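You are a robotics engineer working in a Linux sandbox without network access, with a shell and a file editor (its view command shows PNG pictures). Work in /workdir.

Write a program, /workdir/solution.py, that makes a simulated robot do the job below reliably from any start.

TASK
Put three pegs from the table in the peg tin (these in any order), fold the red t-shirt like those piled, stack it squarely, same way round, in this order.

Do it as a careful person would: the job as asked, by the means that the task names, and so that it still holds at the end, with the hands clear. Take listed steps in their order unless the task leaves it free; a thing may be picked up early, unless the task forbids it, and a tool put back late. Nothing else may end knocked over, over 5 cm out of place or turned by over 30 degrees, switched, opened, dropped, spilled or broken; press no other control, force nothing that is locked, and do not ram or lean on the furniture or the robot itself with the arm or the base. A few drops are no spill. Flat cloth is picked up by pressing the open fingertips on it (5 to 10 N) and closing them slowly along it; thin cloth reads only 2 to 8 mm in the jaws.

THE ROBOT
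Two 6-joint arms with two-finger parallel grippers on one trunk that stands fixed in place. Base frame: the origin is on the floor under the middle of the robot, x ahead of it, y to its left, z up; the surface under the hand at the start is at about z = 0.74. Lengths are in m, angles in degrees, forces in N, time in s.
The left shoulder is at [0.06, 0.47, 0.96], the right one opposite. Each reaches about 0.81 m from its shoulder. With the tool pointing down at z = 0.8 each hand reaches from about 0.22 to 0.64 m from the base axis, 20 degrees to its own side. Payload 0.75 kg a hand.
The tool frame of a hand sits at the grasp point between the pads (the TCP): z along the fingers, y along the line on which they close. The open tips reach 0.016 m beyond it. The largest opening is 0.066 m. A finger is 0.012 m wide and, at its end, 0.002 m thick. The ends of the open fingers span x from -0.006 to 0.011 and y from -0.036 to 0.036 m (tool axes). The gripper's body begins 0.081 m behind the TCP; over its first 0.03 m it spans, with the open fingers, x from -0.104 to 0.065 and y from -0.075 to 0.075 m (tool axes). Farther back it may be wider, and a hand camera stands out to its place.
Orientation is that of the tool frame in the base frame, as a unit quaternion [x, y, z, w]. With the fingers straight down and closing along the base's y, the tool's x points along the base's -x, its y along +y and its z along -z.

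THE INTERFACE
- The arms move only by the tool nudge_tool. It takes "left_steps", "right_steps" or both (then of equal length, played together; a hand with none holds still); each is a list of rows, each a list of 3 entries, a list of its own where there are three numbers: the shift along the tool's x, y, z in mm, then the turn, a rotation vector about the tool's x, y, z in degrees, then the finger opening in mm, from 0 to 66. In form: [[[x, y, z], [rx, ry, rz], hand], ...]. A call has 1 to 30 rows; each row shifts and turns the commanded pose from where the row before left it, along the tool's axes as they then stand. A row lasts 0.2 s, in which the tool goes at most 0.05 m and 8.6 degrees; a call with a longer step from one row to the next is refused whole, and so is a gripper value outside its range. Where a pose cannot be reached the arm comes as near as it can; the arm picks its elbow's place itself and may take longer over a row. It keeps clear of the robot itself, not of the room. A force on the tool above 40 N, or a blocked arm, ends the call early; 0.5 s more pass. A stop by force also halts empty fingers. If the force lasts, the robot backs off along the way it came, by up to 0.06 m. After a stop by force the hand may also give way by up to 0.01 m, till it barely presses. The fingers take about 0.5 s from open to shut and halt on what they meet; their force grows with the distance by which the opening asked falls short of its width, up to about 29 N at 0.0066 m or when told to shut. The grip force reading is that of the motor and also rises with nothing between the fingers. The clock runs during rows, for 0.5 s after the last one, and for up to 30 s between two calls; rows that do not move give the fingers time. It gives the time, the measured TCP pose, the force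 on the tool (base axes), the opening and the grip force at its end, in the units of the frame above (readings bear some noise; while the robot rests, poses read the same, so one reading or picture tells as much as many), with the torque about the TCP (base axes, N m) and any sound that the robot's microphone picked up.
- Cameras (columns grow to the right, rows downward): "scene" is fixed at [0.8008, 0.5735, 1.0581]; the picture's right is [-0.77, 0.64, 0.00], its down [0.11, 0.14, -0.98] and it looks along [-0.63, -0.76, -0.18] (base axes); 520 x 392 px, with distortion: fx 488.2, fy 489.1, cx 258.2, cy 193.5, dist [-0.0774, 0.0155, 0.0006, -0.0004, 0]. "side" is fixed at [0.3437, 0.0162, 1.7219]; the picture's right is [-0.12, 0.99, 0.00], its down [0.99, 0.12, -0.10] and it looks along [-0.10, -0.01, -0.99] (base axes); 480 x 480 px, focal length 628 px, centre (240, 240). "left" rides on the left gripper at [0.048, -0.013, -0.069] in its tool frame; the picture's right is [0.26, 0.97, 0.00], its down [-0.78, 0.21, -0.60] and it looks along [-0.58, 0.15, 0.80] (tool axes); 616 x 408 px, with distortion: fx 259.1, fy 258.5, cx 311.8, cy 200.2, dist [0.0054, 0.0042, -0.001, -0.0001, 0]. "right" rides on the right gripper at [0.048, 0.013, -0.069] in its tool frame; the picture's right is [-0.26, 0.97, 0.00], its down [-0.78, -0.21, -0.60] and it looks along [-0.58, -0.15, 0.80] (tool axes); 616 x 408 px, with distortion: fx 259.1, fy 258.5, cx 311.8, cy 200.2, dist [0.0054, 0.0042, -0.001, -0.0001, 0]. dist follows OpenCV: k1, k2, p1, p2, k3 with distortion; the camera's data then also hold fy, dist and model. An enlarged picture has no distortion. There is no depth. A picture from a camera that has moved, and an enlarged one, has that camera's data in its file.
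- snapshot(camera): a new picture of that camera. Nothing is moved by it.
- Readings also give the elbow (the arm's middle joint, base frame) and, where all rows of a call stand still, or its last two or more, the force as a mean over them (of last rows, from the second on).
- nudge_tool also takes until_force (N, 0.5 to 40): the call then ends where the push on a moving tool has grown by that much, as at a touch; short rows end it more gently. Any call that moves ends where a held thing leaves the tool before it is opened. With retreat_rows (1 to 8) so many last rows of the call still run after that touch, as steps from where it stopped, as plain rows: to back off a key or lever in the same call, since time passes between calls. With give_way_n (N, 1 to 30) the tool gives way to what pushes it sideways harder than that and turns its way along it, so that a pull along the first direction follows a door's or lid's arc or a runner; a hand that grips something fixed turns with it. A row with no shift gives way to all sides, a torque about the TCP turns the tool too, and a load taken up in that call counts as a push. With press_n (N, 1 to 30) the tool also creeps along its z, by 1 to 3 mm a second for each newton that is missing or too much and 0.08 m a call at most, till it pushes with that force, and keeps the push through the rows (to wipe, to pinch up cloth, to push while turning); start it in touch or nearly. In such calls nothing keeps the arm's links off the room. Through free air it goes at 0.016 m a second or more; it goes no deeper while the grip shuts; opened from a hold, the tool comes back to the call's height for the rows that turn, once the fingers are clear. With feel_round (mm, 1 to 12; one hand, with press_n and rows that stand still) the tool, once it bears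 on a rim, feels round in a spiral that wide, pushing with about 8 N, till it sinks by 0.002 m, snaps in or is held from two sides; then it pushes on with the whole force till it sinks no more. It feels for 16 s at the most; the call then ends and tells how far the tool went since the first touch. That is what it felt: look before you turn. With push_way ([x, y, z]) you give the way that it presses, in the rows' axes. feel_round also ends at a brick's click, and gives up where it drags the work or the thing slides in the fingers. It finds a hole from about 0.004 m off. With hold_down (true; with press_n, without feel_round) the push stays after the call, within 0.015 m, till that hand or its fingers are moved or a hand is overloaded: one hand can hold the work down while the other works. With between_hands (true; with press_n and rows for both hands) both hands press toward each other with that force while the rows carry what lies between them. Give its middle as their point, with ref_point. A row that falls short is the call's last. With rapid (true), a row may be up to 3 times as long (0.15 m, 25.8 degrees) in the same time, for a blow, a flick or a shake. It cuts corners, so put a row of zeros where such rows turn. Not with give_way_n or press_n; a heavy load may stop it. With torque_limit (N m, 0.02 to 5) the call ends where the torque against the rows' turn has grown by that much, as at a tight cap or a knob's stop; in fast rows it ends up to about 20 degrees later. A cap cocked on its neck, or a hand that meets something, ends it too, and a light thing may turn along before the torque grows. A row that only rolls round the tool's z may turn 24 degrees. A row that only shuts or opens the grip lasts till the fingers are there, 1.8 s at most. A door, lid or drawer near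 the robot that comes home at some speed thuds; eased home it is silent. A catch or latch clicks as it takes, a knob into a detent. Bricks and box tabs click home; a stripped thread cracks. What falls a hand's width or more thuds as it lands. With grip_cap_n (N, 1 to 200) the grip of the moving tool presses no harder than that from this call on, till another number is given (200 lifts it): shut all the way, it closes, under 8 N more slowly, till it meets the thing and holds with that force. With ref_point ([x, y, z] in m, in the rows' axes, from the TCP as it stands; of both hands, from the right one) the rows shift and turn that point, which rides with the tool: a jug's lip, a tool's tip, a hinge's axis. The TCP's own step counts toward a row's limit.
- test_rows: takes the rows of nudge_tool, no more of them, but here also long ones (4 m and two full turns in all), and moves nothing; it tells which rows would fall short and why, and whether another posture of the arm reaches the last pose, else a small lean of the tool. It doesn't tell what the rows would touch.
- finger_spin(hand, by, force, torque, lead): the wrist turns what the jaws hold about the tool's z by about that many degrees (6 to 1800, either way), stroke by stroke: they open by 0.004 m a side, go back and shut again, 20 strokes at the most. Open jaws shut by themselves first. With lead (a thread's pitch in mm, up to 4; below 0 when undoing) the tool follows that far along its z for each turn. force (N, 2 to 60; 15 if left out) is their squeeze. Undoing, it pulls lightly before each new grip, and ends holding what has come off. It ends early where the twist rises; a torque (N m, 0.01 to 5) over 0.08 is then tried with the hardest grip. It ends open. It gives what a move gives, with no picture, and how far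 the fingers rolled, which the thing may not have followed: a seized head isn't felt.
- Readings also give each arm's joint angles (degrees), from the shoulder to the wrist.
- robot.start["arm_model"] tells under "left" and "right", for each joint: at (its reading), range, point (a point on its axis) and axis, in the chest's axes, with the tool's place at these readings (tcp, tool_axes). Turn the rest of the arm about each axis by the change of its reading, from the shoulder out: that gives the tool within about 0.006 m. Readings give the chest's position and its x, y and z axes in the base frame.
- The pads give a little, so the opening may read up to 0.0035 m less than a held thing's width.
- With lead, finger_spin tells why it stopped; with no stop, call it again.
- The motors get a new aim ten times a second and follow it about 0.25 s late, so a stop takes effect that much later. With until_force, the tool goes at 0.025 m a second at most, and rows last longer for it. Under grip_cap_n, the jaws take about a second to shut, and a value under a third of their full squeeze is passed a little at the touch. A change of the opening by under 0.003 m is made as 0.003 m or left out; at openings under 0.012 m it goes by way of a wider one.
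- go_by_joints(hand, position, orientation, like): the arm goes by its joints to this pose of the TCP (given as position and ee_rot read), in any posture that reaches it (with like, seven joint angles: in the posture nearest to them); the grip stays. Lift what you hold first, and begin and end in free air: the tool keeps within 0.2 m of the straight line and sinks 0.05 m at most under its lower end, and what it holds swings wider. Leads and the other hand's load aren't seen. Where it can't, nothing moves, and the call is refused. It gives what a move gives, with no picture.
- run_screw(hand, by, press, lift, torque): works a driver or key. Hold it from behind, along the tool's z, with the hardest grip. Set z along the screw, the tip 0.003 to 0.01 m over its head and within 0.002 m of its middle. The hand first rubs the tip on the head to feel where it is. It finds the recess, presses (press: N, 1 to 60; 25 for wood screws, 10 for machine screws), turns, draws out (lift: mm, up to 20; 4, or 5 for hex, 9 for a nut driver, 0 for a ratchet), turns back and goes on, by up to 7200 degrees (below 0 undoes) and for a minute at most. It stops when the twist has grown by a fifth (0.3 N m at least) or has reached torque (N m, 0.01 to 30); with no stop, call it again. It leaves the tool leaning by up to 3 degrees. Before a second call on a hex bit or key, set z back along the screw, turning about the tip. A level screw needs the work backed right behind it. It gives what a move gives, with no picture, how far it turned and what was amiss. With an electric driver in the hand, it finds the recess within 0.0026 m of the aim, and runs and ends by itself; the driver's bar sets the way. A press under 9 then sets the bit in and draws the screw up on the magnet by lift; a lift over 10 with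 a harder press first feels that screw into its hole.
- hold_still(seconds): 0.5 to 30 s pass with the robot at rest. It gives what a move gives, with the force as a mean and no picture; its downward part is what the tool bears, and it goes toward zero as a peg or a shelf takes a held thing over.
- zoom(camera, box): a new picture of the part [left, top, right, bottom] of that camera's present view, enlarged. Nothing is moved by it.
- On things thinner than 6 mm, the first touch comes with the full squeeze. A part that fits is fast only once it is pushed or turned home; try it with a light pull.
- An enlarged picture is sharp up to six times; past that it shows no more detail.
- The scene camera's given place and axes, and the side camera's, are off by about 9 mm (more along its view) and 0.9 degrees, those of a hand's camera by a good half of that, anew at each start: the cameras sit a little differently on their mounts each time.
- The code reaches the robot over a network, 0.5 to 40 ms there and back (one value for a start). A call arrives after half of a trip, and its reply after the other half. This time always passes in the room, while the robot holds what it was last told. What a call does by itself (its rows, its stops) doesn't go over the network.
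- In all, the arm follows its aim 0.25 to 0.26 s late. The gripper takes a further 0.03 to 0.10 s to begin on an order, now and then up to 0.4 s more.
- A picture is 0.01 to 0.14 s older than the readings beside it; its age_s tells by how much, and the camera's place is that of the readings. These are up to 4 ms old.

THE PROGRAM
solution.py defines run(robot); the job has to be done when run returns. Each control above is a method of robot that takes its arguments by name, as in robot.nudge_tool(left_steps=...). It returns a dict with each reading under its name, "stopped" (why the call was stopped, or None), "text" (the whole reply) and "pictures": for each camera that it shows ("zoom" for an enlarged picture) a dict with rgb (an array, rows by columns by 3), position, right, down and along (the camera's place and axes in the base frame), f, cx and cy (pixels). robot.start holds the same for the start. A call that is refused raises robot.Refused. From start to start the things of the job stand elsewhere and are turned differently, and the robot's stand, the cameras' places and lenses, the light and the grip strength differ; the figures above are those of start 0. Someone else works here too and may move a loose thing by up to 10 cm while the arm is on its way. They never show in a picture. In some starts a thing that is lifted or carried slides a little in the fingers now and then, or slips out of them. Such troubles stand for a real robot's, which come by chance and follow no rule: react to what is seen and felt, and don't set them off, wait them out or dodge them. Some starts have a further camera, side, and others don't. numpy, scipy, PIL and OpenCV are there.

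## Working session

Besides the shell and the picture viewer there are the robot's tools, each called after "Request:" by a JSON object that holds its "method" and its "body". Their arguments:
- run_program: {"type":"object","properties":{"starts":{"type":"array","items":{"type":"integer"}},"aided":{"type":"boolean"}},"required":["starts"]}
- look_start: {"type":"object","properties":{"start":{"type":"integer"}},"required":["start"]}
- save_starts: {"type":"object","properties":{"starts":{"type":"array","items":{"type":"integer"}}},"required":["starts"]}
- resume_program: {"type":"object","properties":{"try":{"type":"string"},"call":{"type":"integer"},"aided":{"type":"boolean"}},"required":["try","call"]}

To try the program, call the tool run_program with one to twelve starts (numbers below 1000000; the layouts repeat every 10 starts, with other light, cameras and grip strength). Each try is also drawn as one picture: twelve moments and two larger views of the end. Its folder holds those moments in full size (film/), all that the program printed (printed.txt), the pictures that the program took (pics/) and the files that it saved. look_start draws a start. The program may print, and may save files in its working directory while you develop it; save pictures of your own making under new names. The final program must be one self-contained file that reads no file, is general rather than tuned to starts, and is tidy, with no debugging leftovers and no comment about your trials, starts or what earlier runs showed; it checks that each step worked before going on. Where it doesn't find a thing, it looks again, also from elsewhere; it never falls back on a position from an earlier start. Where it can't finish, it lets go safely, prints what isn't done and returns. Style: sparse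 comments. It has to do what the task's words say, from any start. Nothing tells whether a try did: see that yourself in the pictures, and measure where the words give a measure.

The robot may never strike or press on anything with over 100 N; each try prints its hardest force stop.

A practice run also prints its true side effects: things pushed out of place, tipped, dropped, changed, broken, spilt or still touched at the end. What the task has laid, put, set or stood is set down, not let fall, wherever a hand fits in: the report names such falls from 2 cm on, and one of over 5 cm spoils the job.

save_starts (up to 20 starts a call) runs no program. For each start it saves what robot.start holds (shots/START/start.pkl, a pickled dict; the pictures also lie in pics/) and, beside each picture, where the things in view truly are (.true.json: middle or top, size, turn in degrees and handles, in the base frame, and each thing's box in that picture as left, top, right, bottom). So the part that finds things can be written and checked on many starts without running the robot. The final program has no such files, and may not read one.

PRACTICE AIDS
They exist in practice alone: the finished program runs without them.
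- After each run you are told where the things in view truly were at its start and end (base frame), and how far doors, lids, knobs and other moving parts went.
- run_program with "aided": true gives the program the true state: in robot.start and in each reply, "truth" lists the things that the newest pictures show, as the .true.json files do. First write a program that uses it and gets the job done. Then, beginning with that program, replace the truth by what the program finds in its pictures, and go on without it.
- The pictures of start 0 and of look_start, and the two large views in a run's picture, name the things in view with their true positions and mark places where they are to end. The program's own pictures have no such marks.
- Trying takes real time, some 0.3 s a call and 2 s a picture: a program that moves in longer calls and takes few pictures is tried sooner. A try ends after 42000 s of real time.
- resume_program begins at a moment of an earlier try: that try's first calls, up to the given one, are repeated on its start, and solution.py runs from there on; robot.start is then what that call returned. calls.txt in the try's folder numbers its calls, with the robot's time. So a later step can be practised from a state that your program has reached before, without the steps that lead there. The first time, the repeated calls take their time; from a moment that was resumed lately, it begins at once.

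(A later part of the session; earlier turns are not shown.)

```bash
cd /workdir && sed -n 1,330p src/d_shirt.py
```

```text
# ---------------------------------------------------------------- the shirt

# Half the outline of a shirt that lies flat: along it from the collar's tips, and across.
HALF_SHIRT = np.array([(-0.007, 0), (0, 0.055), (-0.018, 0.07), (-0.046, 0.15), (-0.125, 0.22),
                       (-0.19, 0.19), (-0.175, 0.156), (-0.43, 0.156)])
SHIRT = np.r_[HALF_SHIRT[:0:-1] * [1, -1], HALF_SHIRT]
HEM, FLANK = HALF_SHIRT[-1]
COLLAR_X = 0.228
HEM_SPAN = 0.284
FIRM = (0.00175, 0.00165, 0.0013)

# The fold edge's way onto the pile: how far short of its place it is, and how high over the pile.
ONTO_PILE = [(0.225, 0.09), (0.139, 0.125), (0.068, 0.12), (0.031, 0.078), (0.008, 0.035)]


def shirt_depth(points):
    """How far inside the flat shirt's outline the points lie; below 0 outside."""
    place = np.array([0.7, 0.0, 0.0])
    shape = filled(to_table(place, SHIRT))
    return sample(distance_to(~shape) - distance_to(shape), to_table(place, points))


SHIRT_POINTS = lattice(0.5, 0.52, 0.004) + [HEM / 2, 0]
SHIRT_DEPTH = shirt_depth(SHIRT_POINTS)


class Cloth:
    """The red shirt's outline, from above."""

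    def __init__(self, views, area, z, level):
        red, count = share(views, "red", z)
        self.mask = ndimage.binary_fill_holes(largest(grow(grow((red > level) & area, 1), -1)))
        self.points = SPOTS[self.mask]
        if len(self.points) * CELL ** 2 < 0.008:
            raise GiveUp("the red shirt wasn't found")
        self.evidence = blur((2.0 * self.mask - 1) * (count > 0), 1.5)
        self.face_up = (share(views, "yellow", z)[0][grow(self.mask, -4)] > 0.35).sum() > 50

    def tip(self, direction, among=slice(None)):
        points = self.points[among]
        points = points if len(points) else self.points
        reach = points @ unit(direction)
        return points[reach > reach.max() - 0.003].mean(0)

    def corner(self, direction, among):
        """The tip that way, and the way from it into the cloth."""
        tip = self.tip(direction, among)
        return tip, unit(self.points[norm(self.points - tip) < 0.05].mean(0) - tip - 0.005 * direction)

    def depth(self, point, inward):
        """How far the point lies inside the edge, going that way into the cloth."""
        steps = np.arange(0, 0.07, 0.001)
        return steps[sample(np.float32(self.mask), point - steps[:, None] * inward) > 0.5].max(initial=0.01)

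    def corners(self):
        """The corners of the largest triangle in the outline."""
        hull = cv2.convexHull(np.float32(self.points))[:, 0].astype(float)
        a, b = hull[:, None, None] - hull, hull[None, :, None] - hull
        area = a[..., 0] * b[..., 1] - a[..., 1] * b[..., 0]
        return hull[list(np.unravel_index(area.argmax(), area.shape))]

    def fit(self, place, part):
        """The place near this one at which that part of the flat shirt's outline fits best."""
        part = part & (abs(SHIRT_DEPTH) < 0.02)
        middle = SHIRT_POINTS[part].mean(0)
        fitted, _ = refine(self.evidence, SHIRT_POINTS[part] - middle, np.sign(SHIRT_DEPTH[part]),
                           np.r_[to_table(place, middle), place[2]])
        return np.r_[to_table(fitted, -middle), fitted[2]]

    def locate(self):
        """The place of the collar's middle, with the angle from the hem toward it."""
        u, v = SHIRT_POINTS.T
        weights = np.sign(SHIRT_DEPTH) * (abs(SHIRT_DEPTH) < 0.025) * np.where(u < 0.85 * HEM, 0.4, 1)
        middle = np.array([HEM / 2, 0])
        rough, _ = search(self.evidence, SHIRT_POINTS - middle, weights + 0.2 * (SHIRT_DEPTH > 0),
                          range(-180, 180, 10), norm(SPOTS - self.points.mean(0)) < 0.1, 4)
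        rough = np.r_[to_table(rough, -middle), rough[2]]
        collar = self.fit(rough, (u > -0.07) & (abs(v) < 0.13))
        hem = to_table(self.fit(rough, u < -0.24), [HEM, 0])
        return np.r_[collar[:2], bearing(collar[:2] - hem)]

    def locate_hem(self):
        """The same, going by the lower part alone."""
        lower = SHIRT_POINTS[:, 0] < -0.25
        band, middle = lower & (abs(SHIRT_DEPTH) < 0.025), np.array([-0.34, 0])
        rough, _ = search(self.evidence, SHIRT_POINTS[band] - middle, np.sign(SHIRT_DEPTH[band]),
                          range(-180, 180, 6), self.mask, 3)
        return self.fit(np.r_[to_table(rough, -middle), rough[2]], lower)

    def misfit(self, place, below=0.0):
        """The area by which the outline differs from the flat shirt's, sleeves aside, as a share of that."""
        u, v = SHIRT_POINTS.T
        body = ((abs(v) < FLANK - 0.005) | (u < -0.22)) & (u < (below or 1))
        wrong = (2 * sample(np.float32(self.mask), to_table(place, SHIRT_POINTS)) - 1) * SHIRT_DEPTH < -0.003
        return (wrong & body).sum() / ((SHIRT_DEPTH > 0) & body).sum()

    def sleeves(self, place):
        """How far the shorter sleeve stands out from the body."""
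        u, v = to_thing(place, self.points).T
        return min((side * v[u > -0.2]).max(initial=0) for side in (1, -1)) - FLANK


class Folder:
    """Spreads, folds and stacks the shirt."""

    def __init__(self, room):
        self.room, self.body = room, room.body
        self.middle = min(0.006, SPOTS[room.table, 1].max() - 0.25)
        self.length, self.width = room.pile.length + 0.007, room.pile.width + 0.006
        self.cloth = self.place = self.flat_place = None
        self.attempts = iter(range(20))

    def make_room(self):
        room = self.room
        half = np.array([(0.2, 0.26), (0.66, 0.26), (0.74, 0.18)])
        room.park_tin(filled(np.r_[half, half[::-1] * [1, -1]] + [0, self.middle])
                      | room.pile_lane(np.array([0.35, self.middle, 0])))
        over = SPOTS[room.pile.mask, 1].max() - (self.middle - 0.24)
        if over > 0:
            room.seek_pile()
            aside = (over + 0.035) * way(room.pile.place[2] - 90)
            room.slide_pile(room.pile.place + np.r_[aside, 0], (0.03, 0.008, 10))

    def see(self, z=TABLE + 0.004, level=0.55):
        views = []
        for x, y, height, toe in ((0.27, 0.14, 1.07, 0), (0.4, 0.14, 1.04, 0), (0.36, 0.16, 1.02, 45)):
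            views += self.room.look_from({h: pose((x, self.middle + y * SIDE[h]), height, -toe * SIDE[h], -8)
                                          for h in HANDS})
        self.cloth = Cloth(views, self.room.table, z, level)

    def see_heap(self):
        room, views = self.room, []
        middle = self.cloth.points.mean(0)
        for turn in (0, -50):
            views += room.look_from({
                "left": pose(middle + 0.02 * way(turn), TABLE + 0.29, turn - 20, -20),
                "right": pose((middle[0] + 0.002 * turn, middle[1] - 0.32), TABLE + 0.28, 80 + turn / 3, 0)})
        self.cloth = Cloth(views, room.table, TABLE + 0.006, 0.85)

    def outline(self):
        """The outline's points along and across the shirt."""
        return to_thing(self.place, self.cloth.points).T

    # ------------------------------------------------------------ taking hold and letting go

    def holds(self, hands=HANDS, least=0.0006):
        return all(least < self.body.width(h) < 0.012 for h in hands)

    def stances(self, wishes, slack=0):
        """Poses like those wished for that are in reach and keep the hands apart."""
        arms = self.body.arm
        poses = {h: arms[h].stance(p, slack) for h, p in wishes.items()}
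        if len(poses) < 2 or hand_gap(*poses.values()) > 0.04:
            return poses
        inward = unit((wishes["right"] - wishes["left"])[:2])
        choices = []
        for h, wish in wishes.items():
            options = [arms[h].stance(wish + np.r_[0, 0, 0, turn, SIDE[h] * apart * inward])
                       for turn in range(-slack, slack + 1, 10) for apart in (0, 9, 18, 30)]
            choices.append([(0.4 * abs(p[3] - wish[3]) + norm(p[4:]) + 1.5 * abs(p[4:] @ way(p[3] + 90)), p)
                            for p in options])
        pairs = [(a + b, p, q) for a, p in choices[0] for b, q in choices[1]]
        for _, *poses in sorted(pairs, key=lambda pair: pair[0]):
            if hand_gap(*poses) > 0.04:
                return dict(zip(wishes, poses))
        return self.pair({h: p[:2] for h, p in wishes.items()}, wishes["left"][2],
                         {h: p[3] for h, p in wishes.items()})

    def pair(self, spots, z, yaws):
        """Poses for both hands over the spots, leant apart as far as is needed."""
        inward = bearing(spots["right"] - spots["left"])
        for apart in range(0, 48, 4):
            poses = {h: arm.eased(pose(spots[h], z, yaws[h], SIDE[h] * apart, inward))
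                     for h, arm in self.body.arm.items()}
            if hand_gap(*poses.values()) > 0.045:
                break
        return poses

    def take(self, edges, bite, opening, slack=0, yaws=None, hover=0.035, firm=(0.0013,) * 3):
        """Pinches up the edges, each a point and the way into the cloth; gives the poses held in, or None."""
        body, held = self.body, {}
        yaws = yaws or {h: wrap(bearing(inward) + 90, body.arm[h].heading(edge), 180)
                        for h, (edge, inward) in edges.items()}
        poses = self.stances({h: pose(np.maximum(edge + bite * inward, [BASE_EDGE - 0.01, -1]), TABLE, yaws[h])
                              for h, (edge, inward) in edges.items()}, slack)
        for deeper, least in zip((0, 0.007, 0.014), firm):
            starts, ends, wide = {}, {}, min(opening + 1.5 * deeper, OPEN / 1000)
            for h, (_, inward) in edges.items():
                if h not in held:
                    p = shifted(poses[h], deeper * inward + 0.005 * np.sin(200 * deeper) * way(poses[h][3]))
                    closing = way(p[3] + 90) * (way(p[3] + 90) @ inward) * wide / 2
                    starts[h] = shifted(p, -closing) + dip(p, wide)
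                    ends[h] = shifted(p, -0.2 * closing) + dip(p, 0)
            over, grip = {h: p + hover * UP for h, p in starts.items()}, dict.fromkeys(starts, 1000 * wide)
            if deeper:
                body.move(leg({h: body.aim(h) + 0.006 * UP for h in over}, dict.fromkeys(over, 20), rows=2),
                          leg({h: p + 0.01 * UP for h, p in over.items()}, speed=0.12), leg(over, grip, rows=2))
            elif not body.travel(over, grip, TABLE + hover + 0.07):
                continue
            self.pinch(starts, ends)
            held.update({h: p for h, p in ends.items() if self.holds([h], least)})
            if len(held) == len(edges):
                return {h: held[h] for h in edges}
        self.let_go(dict.fromkeys(edges, (0, 0)))
        return None

    def pinch(self, starts, ends):
        """Presses the open fingertips down and shuts them, so that the outer one scoops up the edge."""
        body = self.body
        lag = {h: body.lag(h) for h in starts}
        press = {h: lag[h] - 0.0047 * (body.arm[h].radius(p) / 0.37) ** 1.3 * UP for h, p in starts.items()}
        body.move(leg({h: p + lag[h] + 0.01 * UP for h, p in starts.items()}, speed=0.12),
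                  leg({h: p + press[h] for h, p in starts.items()}, speed=0.045))
        for _ in range(2):
            if body.move(leg({h: p + press[h] for h, p in ends.items()}, dict.fromkeys(ends, 0), rows=4),
                         leg({h: p + press[h] + 0.004 * UP for h, p in ends.items()}, rows=2)):
                break

    def let_go(self, onward):
        """Opens the hands and draws them on and up, so that what they held falls flat."""
        body = self.body
        here = {h: body.aim(h) for h in onward}
        grip = {h: min(1000 * body.width(h) + 19, OPEN) for h in onward}
        for _ in range(2):
            if body.move(leg({h: p + 0.004 * UP for h, p in here.items()}, grip, rows=2),
                         leg({h: shifted(p, onward[h], 0.014) for h, p in here.items()}, speed=0.07, rows=2),
                         leg({h: shifted(p, onward[h], 0.085) for h, p in here.items()})):
                break

    def put_down(self, poses, onward):
        body = self.body
        body.move(leg({h: p + dip(p, 0) + body.lag(h) for h, p in poses.items()}, speed=0.08))
        self.let_go(onward)

    # ------------------------------------------------------------ spreading

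    def spread(self, untouched):
        """Lays the shirt out flat and face down, with its collar toward the robot."""
        last, passes = None, 0
        for attempt in self.attempts:
            self.see()
            cloth = self.cloth
            place, by_hem = cloth.locate(), cloth.locate_hem()
            misfit = cloth.misfit(place)
            body_flat = misfit < 0.019 + 0.004 * passes
            sleeves_out = cloth.sleeves(place) > 0.027 - 0.003 * passes
            in_place = all(abs(place[:2] - [COLLAR_X + 0.002, self.middle]) < [0.015 + 0.001 * passes, 0.03])
            hem_alone = cloth.misfit(by_hem, -0.25) < 0.03 and (
                misfit > 0.05 if last == "shoulders" else misfit > 0.27 and way(by_hem[2])[0] > -0.7)
            self.place = place = by_hem if hem_alone else place
            ahead = way(place[2])[0]
            if misfit > 0.27 and not hem_alone:
                if untouched and attempt < 3:
                    untouched = not self.open_heap()
                else:
                    self.shake_out(attempt)
                last = None
            elif ahead * (1 if cloth.face_up else -1) < -0.3:
                self.turn_over()
                last = None
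            elif body_flat and sleeves_out and in_place and ahead < -0.98 and not cloth.face_up:
                self.flat_place = place
                return
            else:
                ends = {"shoulders": self.shoulders(0.14 + 0.02 * (passes % 2)), "hem": self.hem_corners()}
                dull = "shoulders" if hem_alone or last == "shoulders" and not body_flat else "hem"
                last = min(ends, key=lambda end: max(self.stretch(ends[end]), 0.7) + 0.02 * (end == dull))
                (self.spread_by_hem if last == "hem" else self.spread_by_shoulders)(ends[last])
                passes += 1
        raise GiveUp("the shirt couldn't be laid out flat")

    def stretch(self, edges):
        return max(self.body.arm[h].radius(edge) for h, (edge, _) in edges.items())

    def sides(self):
        """For each hand, the sign of its side across the shirt, as it will lie face down."""
        return {h: SIDE[h] * (1 if self.cloth.face_up else -1) for h in HANDS}

    def shoulders(self, at):
        (u, v), edges = self.outline(), {}
        for h, side in self.sides().items():
            out = min(at, (side * v[u > -0.12]).max(initial=0.03) - 0.015)
            edges[h] = (to_table(self.place, [u[abs(v - side * out) < 0.006].max(initial=-0.1), side * out]),
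                        -way(self.place[2] + 20 * side))
        return edges

    def hem_corners(self):
        outward = {h: way(self.place[2] + 135 * side) for h, side in self.sides().items()}
        return {h: (self.cloth.tip(out, self.outline()[0] < -0.26), -out) for h, out in outward.items()}

    def line(self, place, span, z, yaws):
        return self.pair({h: to_table(place, [0, SIDE[h] * span / 2]) for h in HANDS}, z, yaws)

    def hang(self, held, spot, height, span, toe):
        """Lifts the held edges till the shirt hangs over the spot; False if a hand loses hold."""
        yaws = {h: -SIDE[h] * toe for h in HANDS}

        def at(x, up):
            return leg(self.line(np.r_[x, spot[1], 0], span, TABLE + up, yaws))

        here = np.mean([p[0] for p in held.values()])
        lifted = here + np.clip(spot[0] - here, -0.22, 0.22)
        legs = [leg({h: p + 0.06 * UP for h, p in held.items()}, speed=0.15), at((here + lifted) / 2, 0.2)]
        turn = wrap(bearing((held["left"] - held["right"])[:2]) - 90)
        if held["left"][2] > TABLE + 0.1:
            legs = []
        elif abs(turn) > 35:
            legs[1:] = [leg(self.line(np.r_[0.4, spot[1], turn / 2], min(span, 0.24), TABLE + 0.24,
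                                      {h: (held[h][3] + yaws[h]) / 2 for h in HANDS})), at((0.4 + lifted) / 2, 0.3)]
        self.body.move(*legs, at(lifted, height + 0.03), at(spot[0], height + 0.03),
                       leg(at(spot[0], height)[0], rows=3))
        return self.holds()

    def lower(self, length, span, end, travel, toe):
        """Lays the hanging shirt out, going that far along x to the end."""
        def at(x, height):
            return self.line(np.r_[x, end[1], 0], span, TABLE + height, {h: -SIDE[h] * toe for h in HANDS})

        def on_slope(height):
            left = height - 0.025 + max(abs(travel) - length + 0.025, 0) * min(1, (height - 0.025) / 0.15)
            return leg(at(end[0] - np.sign(travel) * min(left, abs(travel)), height))

        heights = (length - 0.03, 0.175, 0.1, 0.05, 0.025)
        if not self.body.move(*map(on_slope, heights)):
            self.body.move(*[on_slope(z) for z in heights if z < max(self.body.aim("left")[2] - TABLE, 0.03)])
        self.put_down(at(end[0], 0.008), {h: (0.022 * np.sign(travel), 0.008 * SIDE[h]) for h in HANDS})

    def lay(self, held, length, span, end, travel, toe):
        if self.hang(held, (end[0] - travel, end[1]), length + 0.03, span, toe):
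            self.lower(length, span, end, travel, toe)
```

```bash
cd /workdir && sed -n 331,640p src/d_shirt.py; cat src/e_run.py
```

```text
        else:
            self.after_slip(held)

    def after_slip(self, held):
        if self.body.aim("left")[2] < TABLE + 0.15 or not any(self.holds([h]) for h in HANDS):
            self.put_down({h: p + 0.01 * UP if self.holds([h]) else self.body.aim(h) for h, p in held.items()},
                          dict.fromkeys(HANDS, (0, 0)))
        else:
            self.trail(0.26)

    def trail(self, span):
        """Lays out what hangs from the raised hands, so that its lowest corners come to lie nearest the robot."""
        self.hang({h: self.body.aim(h) for h in HANDS}, (0.235, self.middle), 0.5, span, 25)
        self.lower(0.47, span, (0.68, self.middle), 0.445, 25)

    def lay_away(self, held):
        if held:
            self.lay(held, 0.39, HEM_SPAN, (COLLAR_X + 0.418, self.middle), 0.418, 35)

    def spread_by_hem(self, edges):
        self.lay_away(self.take(edges, 0.02, 0.034, 20, firm=FIRM))

    def spread_by_shoulders(self, edges):
        held = self.take(edges, 0.018, 0.032, 40, firm=FIRM)
        if held:
            span = norm((held["left"] - held["right"])[:2]) + 0.003
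            higher = 0.55 * (0.13 - span / 2)
            self.lay(held, 0.35 + max(higher, 0), span, (COLLAR_X + 0.052 - higher, self.middle), -0.4, 70)

    def open_heap(self):
        """Hangs the heap from its two near corners, each in the hand of the other side."""
        self.see_heap()
        corners, middle = self.cloth.corners(), self.cloth.points.mean(0)
        near = sorted(corners[np.argsort(corners[:, 0])[:2]], key=lambda p: -p[1])
        yaw = bearing(near[1] - near[0]) + 90
        held = self.take({h: (p, unit(middle - p)) for h, p in zip(HANDS, near)}, 0.025, 0.045, 40,
                         dict.fromkeys(HANDS, yaw), 0.06)
        if held:
            self.lay_away(self.swap_hands(held, yaw))
        return bool(held)

    def turn_over(self):
        """Gathers the shirt up on the left by its hem, to hang it the other way round."""
        held = self.take(dict(zip(HANDS[::-1], self.hem_corners().values())), 0.02, 0.034, 20)
        if held and self.hang(held, (0.38, self.middle + 0.03), 0.42, 0.25, 0):
            def at(y, turn, height):
                return self.line(np.r_[0.385, y, turn], 0.23, TABLE + height, dict.fromkeys(HANDS, 0.85 * turn))

            self.body.move(leg(at(0.07, 45, 0.42)), leg(at(0.11, 90, 0.42)), leg(at(0.11, 90, 0.14)))
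            self.lay_away(self.swap_hands(at(0.1, 90, 0.02), 77))
        elif held:
            self.after_slip(held)

    def swap_hands(self, held, yaw):
        """Lays the held corners one behind the other, where each hand reaches both, and takes each in the other."""
        spots = {"left": np.array([0.275, -0.01]), "right": np.array([0.505, -0.01])}
        ends = self.stances({h: pose(spots[h], TABLE + 0.008, min(held[h][3] + 80 - yaw, 85)) for h in HANDS}, 30)

        def on_the_way(t):
            poses = {h: held[h] + t * (ends[h] - held[h]) for h in HANDS}
            across = (poses["left"] - poses["right"])[:2]
            wider = max(0.21 + 0.03 * t - norm(across), 0) / 2 * unit(across)
            return leg({h: shifted(p, SIDE[h] * wider, 0.08) for h, p in poses.items()})

        self.body.move(leg({h: p + 0.03 * UP for h, p in held.items()}, speed=0.15),
                       *map(on_the_way, (0, 0.33, 0.67)),
                       leg({h: p + 0.07 * UP for h, p in ends.items()}),
                       leg({h: p + 0.012 * UP for h, p in ends.items()}, speed=0.12))
        self.put_down(ends, dict.fromkeys(HANDS, (0, 0)))
        for _ in range(2):
            self.see()
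            edges = {h: (self.cloth.tip(way(out), norm(self.cloth.points - spots[was]) < 0.08), -way(out))
                     for h, was, out in (("left", "right", -55), ("right", "left", -125))}
            held = self.take(edges, 0.022, 0.036, 40, {"left": -115, "right": -35})
            if held:
                break
        return held

    def shake_out(self, attempt):
        """Hangs the shirt from the corners nearest the robot, which last hung lowest, and lays it out again."""
        body = self.body
        if len(self.cloth.points) * CELL ** 2 < 0.045:
            self.see_heap()
        for out in range(35 + 8 * (attempt % 3), 100, 12):
            edges = {h: self.cloth.corner(way(180 - SIDE[h] * out), arm.radius(self.cloth.points) < 0.68)
                     for h, arm in body.arm.items()}
            if norm(edges["left"][0] - edges["right"][0]) > 0.12:
                break
        held = self.take(edges, 0.02, 0.038, 30, {h: SIDE[h] * (90 - out) for h in HANDS}, 0.05)
        if not held:
            return
        across = (held["left"] - held["right"])[:2]
        span = min(norm(across), HEM_SPAN)

        def at(part, span):
            place = np.r_[0.36, self.middle, part * wrap(bearing(across) - 90)]
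            yaws = {h: part * held[h][3] for h in HANDS}
            return leg(self.line(place, span, TABLE + 0.26 - 0.12 * part, yaws), rows=2)

        body.move(leg({h: p + 0.06 * UP for h, p in held.items()}, speed=0.15), at(0.6, span), at(0, span))
        while self.holds() and span < HEM_SPAN:
            span = min(span + 0.03, HEM_SPAN)
            arrived, reached = body.move(at(0, span)), norm((body.at("left") - body.at("right"))[:2])
            if not arrived or reached < span - 0.02:
                span = reached + 0.004
                break
        if attempt % 5 == 4:
            body.move(leg({"left": body.aim("left") + 0.04 * UP}, {"left": 30}, speed=0.08))
        self.trail(span)

    # ------------------------------------------------------------ folding

    def lay_over(self, held, spots, height, sweep, yaws=None):
        """Lays the held edges over to the spots, in an arc too low to drag the rest along."""
        half = {h: norm(spots[h] - p[:2]) / 2 for h, p in held.items()}
        ends = self.stances({h: pose(spots[h], TABLE + height, yaws[h] if yaws else p[3]) for h, p in held.items()})

        def at(t, trail):
            rise = {h: max(min((1 - abs(2 * t - 1)) * half[h] + 0.014, 0.9 * half[h] + 0.004), height * (t > 0.5))
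                    for h in held}
            return leg({h: raised(p + t * (ends[h] - p), TABLE + rise[h] + trail) + dip(ends[h], 0)
                        for h, p in held.items()}, speed=0.15, rows=2)

        arrived = self.body.move(at(0.02, 0.016), at(0.2, 0.016), at(0.42, 0.016),
                                 at(0.6, 0.008), at(0.8, 0), at(1, 0.008))
        if not arrived and all(norm(self.body.aim(h)[:2] - p[:2]) < 1.3 * half[h] for h, p in held.items()):
            ends, sweep = {h: p + 0.01 * UP for h, p in held.items()}, -sweep / 2
        self.put_down(ends, {h: sweep * unit(spots[h] - p[:2]) for h, p in held.items()})

    def fold_side(self, hand, part):
        """Folds in what lies farthest out there on that hand's side, unless that is little."""
        side, half = -SIDE[hand], self.width / 2 - (0.01 if part == "sleeve" else 0.014)
        along, out = way(self.place[2]), side * way(self.place[2] + 90)
        u, v = self.outline()
        if part == "sleeve":
            edge = self.cloth.tip(out + 0.2 * along, u > -0.138)
        elif part == "hem":
            edge = self.cloth.tip(out, abs(u - u[side * v > half + 0.02].min(initial=0) - 0.04) < 0.004)
        else:
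            edge = self.cloth.tip(out)
        flap = (edge - self.place[:2]) @ out - half
        if flap < 0.026:
            return
        bite = min(0.017, flap / 2)
        held = self.take({hand: (edge, -out)}, bite, bite + 0.015, 10)
        if held:
            grip = held[hand][:2]
            beyond = max((grip - self.place[:2]) @ out - half, 0.008)
            self.lay_over(held, {hand: grip - 2 * beyond * out}, 0.016, 0.03)
        self.see()

    def flank(self, hand, along):
        """How far out the shirt reaches on that hand's side, at that place along it."""
        u, v = self.outline()
        return min(np.percentile(-SIDE[hand] * v[abs(u - along) < 0.015], 99), self.width / 2 + 0.025)

    def take_end(self, spots, toe, margin, firm):
        """Pinches the end that is toward the robot, at the spots along and across the shirt."""
        grips = {h: (to_table(self.place, spots[h]), -way(self.place[2] - SIDE[h] * toe)) for h in HANDS}
        depth = max(self.cloth.depth(*grip) for grip in grips.values())
        edges = {h: (point - depth * inward, inward) for h, (point, inward) in grips.items()}
        yaws = {h: wrap(bearing(inward) + 90, -90, 180) for h, (_, inward) in grips.items()}
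        return self.take(edges, depth, depth + margin, 20, yaws, 0.06, firm)

    def take_fold(self):
        u, v = self.outline()
        across = {h: -SIDE[h] * (self.flank(h, np.percentile(u, 99.7) - 0.036) - 0.018) for h in HANDS}
        spots = {h: (u[abs(v - at) < 0.008].max(initial=u.min()) - 0.026, at) for h, at in across.items()}
        return self.take_end(spots, 0, 0.016, (0.0019,) * 3)

    def take_shoulders(self):
        """Takes each shoulder together with the side that is folded in over it."""
        (u, v), spots = self.outline(), {}
        top = np.percentile(u, 99.7)
        for h in HANDS:
            corner = u[-SIDE[h] * v > self.flank(h, top - 0.056) - 0.009].max()
            along = np.clip(corner - 0.018, top - 0.07, top - 0.046)
            spots[h] = along, -SIDE[h] * (self.flank(h, along - 0.01) - 0.017)
        return self.take_end(spots, 32, 0.012, (0.0029, 0.0025, 0.0019))

    def fold_over(self):
        """Lays the shoulders over onto the hem, so that the chest shows."""
        held = self.take_shoulders()
        if held:
            u, v = self.outline()
            top, hem = np.percentile(u, [99.8, 1])
            aside = np.diff([np.percentile(v[abs(u - at) < 0.03], [2, 98]).mean()
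                             for at in (top - 0.07, hem + 0.06)])
            crease = top - self.length - 0.013
            spots = {h: to_table(self.place, to_thing(self.place, p[:2]) * [-1, 1]
                                 + np.r_[2 * crease, aside - 0.004 * SIDE[h]]) for h, p in held.items()}
            self.lay_over(held, spots, 0.03, 0.026, dict.fromkeys(HANDS, -90))

    def see_packet(self):
        self.see(TABLE + 0.012, 0.7)
        place = bounds(self.cloth.mask)[0]
        self.place = np.r_[place[:2], wrap(place[2], 180, 90)]

    def excess(self):
        """By how much the shirt is longer and wider than those on the pile."""
        return np.ptp(self.outline(), axis=1) - [self.length, self.width]

    def bulge(self):
        """How far anything stands out from the folded shirt's sides."""
        u, v = self.outline()
        bands = [v[abs(u - u.max() + back) < 0.005] for back in np.arange(0.01, 0.18, 0.01)]
        edges = np.array([(band.max(initial=0), -band.min(initial=0)) for band in bands])
        return (edges.max(0) - np.percentile(edges, 25, 0)).max()

    def neat(self, slack):
        (longer, wider), area = self.excess(), np.ptp(self.outline(), axis=1).prod()
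        return (self.cloth.face_up and abs(longer - 0.005) < 0.026 + slack and abs(wider) < 0.024 + slack
                and self.bulge() < 0.0195 + slack
                and len(self.cloth.points) * CELL ** 2 > (0.78 - 4 * slack) * area)

    def fold(self, slack):
        """Folds the sides in and the top over; False if that didn't come out neatly."""
        for hand in HANDS:
            for part in ("sleeve", "hem", "rest", "rest"):
                self.fold_side(hand, part)
        if abs(self.outline()[1]).max() > self.width / 2 + 0.025 + slack:
            return False
        for _ in range(3):
            self.fold_over()
            self.see_packet()
            if self.excess()[0] < 0.13:
                break
        return self.neat(slack)

    def unfold(self):
        """Hangs the folded shirt from its collar alone, so that its sides swing out again."""
        self.place = self.flat_place
        if self.cloth.face_up:
            held, back = self.take_fold(), way(self.place[2])
            if held:
                near = {h: shifted(p, (held["left"][0] - 0.295) * back, 0.015) for h, p in held.items()}
                self.body.move(leg({h: p + 0.03 * UP for h, p in held.items()}, speed=0.1),
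                               leg({h: p + 0.015 * UP for h, p in near.items()}, speed=0.16))
                self.put_down(near, dict.fromkeys(HANDS, 0.014 * back))
            self.see()
            self.place = np.r_[to_table(self.place, [self.outline()[0].min(), 0]), self.place[2] - 180]
        self.spread_by_shoulders(self.shoulders(0.062))

    # ------------------------------------------------------------ stacking

    def fetch_pile(self):
        """Pushes the pile in line between the folded shirt and the robot; False if it doesn't get there."""
        room, behind = self.room, self.outline()[0].max() + 0.046 + self.length / 2
        room.seek_pile()
        goal = np.r_[to_table(self.place, [behind, 0]), self.place[2] - 180]
        return goal[0] > BASE_EDGE + 0.045 and room.slide_pile(goal, (0.014, 0.009, 5), self.cloth.mask) < 3

    def stack(self, slack):
        """Stacks the folded shirt; False if it is still on the table and has to be folded anew."""
        for _ in range(3):
            if not self.fetch_pile():
                self.room.return_pile()
                continue
            held = self.take_fold()
            if held and self.draw_onto_pile(held):
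                return True
            self.see_packet()
            if not self.neat(slack):
                break
        return False

    def draw_onto_pile(self, held):
        """Draws the shirt up onto the pile by its fold, with only its end trailing; False if it was laid back."""
        body, pile = self.body, self.room.pile
        start = np.r_[to_table(self.place, [self.outline()[0].max(), 0]), self.place[2]]
        end = np.r_[to_table(pile.place, [-self.length / 2 - 0.005, 0]), pile.place[2] + 180]
        grips = {h: to_thing(start, p[:2]) - [0, 0.002 * SIDE[h]] for h, p in held.items()}

        def at(short, height):
            place = end + short / norm((end - start)[:2]) * (start - end)
            return self.pair({h: to_table(place, grip) for h, grip in grips.items()}, pile.z + height,
                             {h: p[3] + place[2] - start[2] for h, p in held.items()})

        body.move(leg({h: p + 0.03 * UP for h, p in held.items()}, speed=0.1),
                  *[leg(at(*stop), speed=0.16) for stop in ONTO_PILE[:2]])
        if not self.holds():
            body.move(leg({h: p + (0.03 if self.holds([h]) else 0.12) * UP for h, p in held.items()}, speed=0.16))
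            self.put_down({h: p + (0.01 if self.holds([h]) else 0.1) * UP for h, p in held.items()},
                          dict.fromkeys(HANDS, 0.014 * way(start[2])))
            return False
        for stop in ONTO_PILE[2:]:
            body.move(leg(at(*stop), speed=0.16))
        self.put_down(at(0, 0.018), dict.fromkeys(HANDS, 0.014 * way(end[2])))
        pile.colour = "stacked"
        return True

    def stacked_squarely(self):
        room, pile, views = self.room, self.room.pile, []
        for p in (room.lookout("right", pile.place, -35), room.lookout("right", pile.place, 35),
                  pose(pile.place[:2] + 0.02, TABLE + 0.33, 0, -18)):
            views += room.look_from({"right": p, "left": room.stand_by(pile.place)})[1:]
        self.cloth = Cloth(views, room.table, pile.z + 0.012, 0.6)
        points = to_thing(pile.place, self.cloth.points)
        over = np.r_[points.max(0), -points.min(0)] - np.tile([self.length, self.width], 2) / 2
        return self.cloth.face_up and over.min() > -0.025 and over.max() < 0.022


# ---------------------------------------------------------------- the job

STEPS = ["pegs in the tin", "shirt folded", "shirt stacked"]


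def work(room, undone):
    room.survey()
    if not room.stow_pegs():
        raise GiveUp("a peg couldn't be taken")
    folder = Folder(room)
    for slack in (0, 0.006, 0.012):
        undone[:] = STEPS[1:]
        if not room.return_pile():
            raise GiveUp("the pile couldn't be put back to fold the shirt anew")
        folder.make_room()
        if slack:
            folder.unfold()
        folder.spread(untouched=not slack)
        if folder.fold(slack):
            undone[:] = STEPS[2:]
            if folder.stack(slack + 0.004):
                break
    else:
        raise GiveUp("the shirt couldn't be brought onto the pile neatly folded")
    if not folder.stacked_squarely():
        raise GiveUp("the shirt doesn't lie squarely on the pile")
    undone.clear()


def run(robot):
    room, undone = Room(robot), list(STEPS)
    try:
        work(room, undone)
    except GiveUp as reason:
        print(f"Stopped: {reason}.")
    for name, put_back in (("pile", room.return_pile), ("tin", room.return_tin)):
        try:
            back = put_back()
        except GiveUp:
            back = False
        if not back:
            undone.append(f"{name} back in its place")
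    room.body.travel({h: pose((0.3, 0.2 * SIDE[h]), 1.05, 0) for h in HANDS}, dict.fromkeys(HANDS, OPEN))
    print("Not done: " + ", ".join(undone) + "." if undone else "Done.")
```

```bash
cd /workdir && ls src/[a-y]_*.py && cat src/[a-y]_*.py > solution.py && rm -rf tmp/src_030 && cp -r src tmp/src_030 && cp solution.py tmp/solution_030.py && python -m py_compile solution.py && python -m pyflakes solution.py 2>/dev/null; grep -n "print(\|open(\|pickle\|truth" solution.py; wc solution.py
```

```text
src/a_core.py
src/b_vision.py
src/c_pegs.py
src/d_shirt.py
src/e_run.py
1795:        print(f"Stopped: {reason}.")
1804:    print("Not done: " + ", ".join(undone) + "." if undone else "Done.")
 1804 10794 88718 solution.py
```

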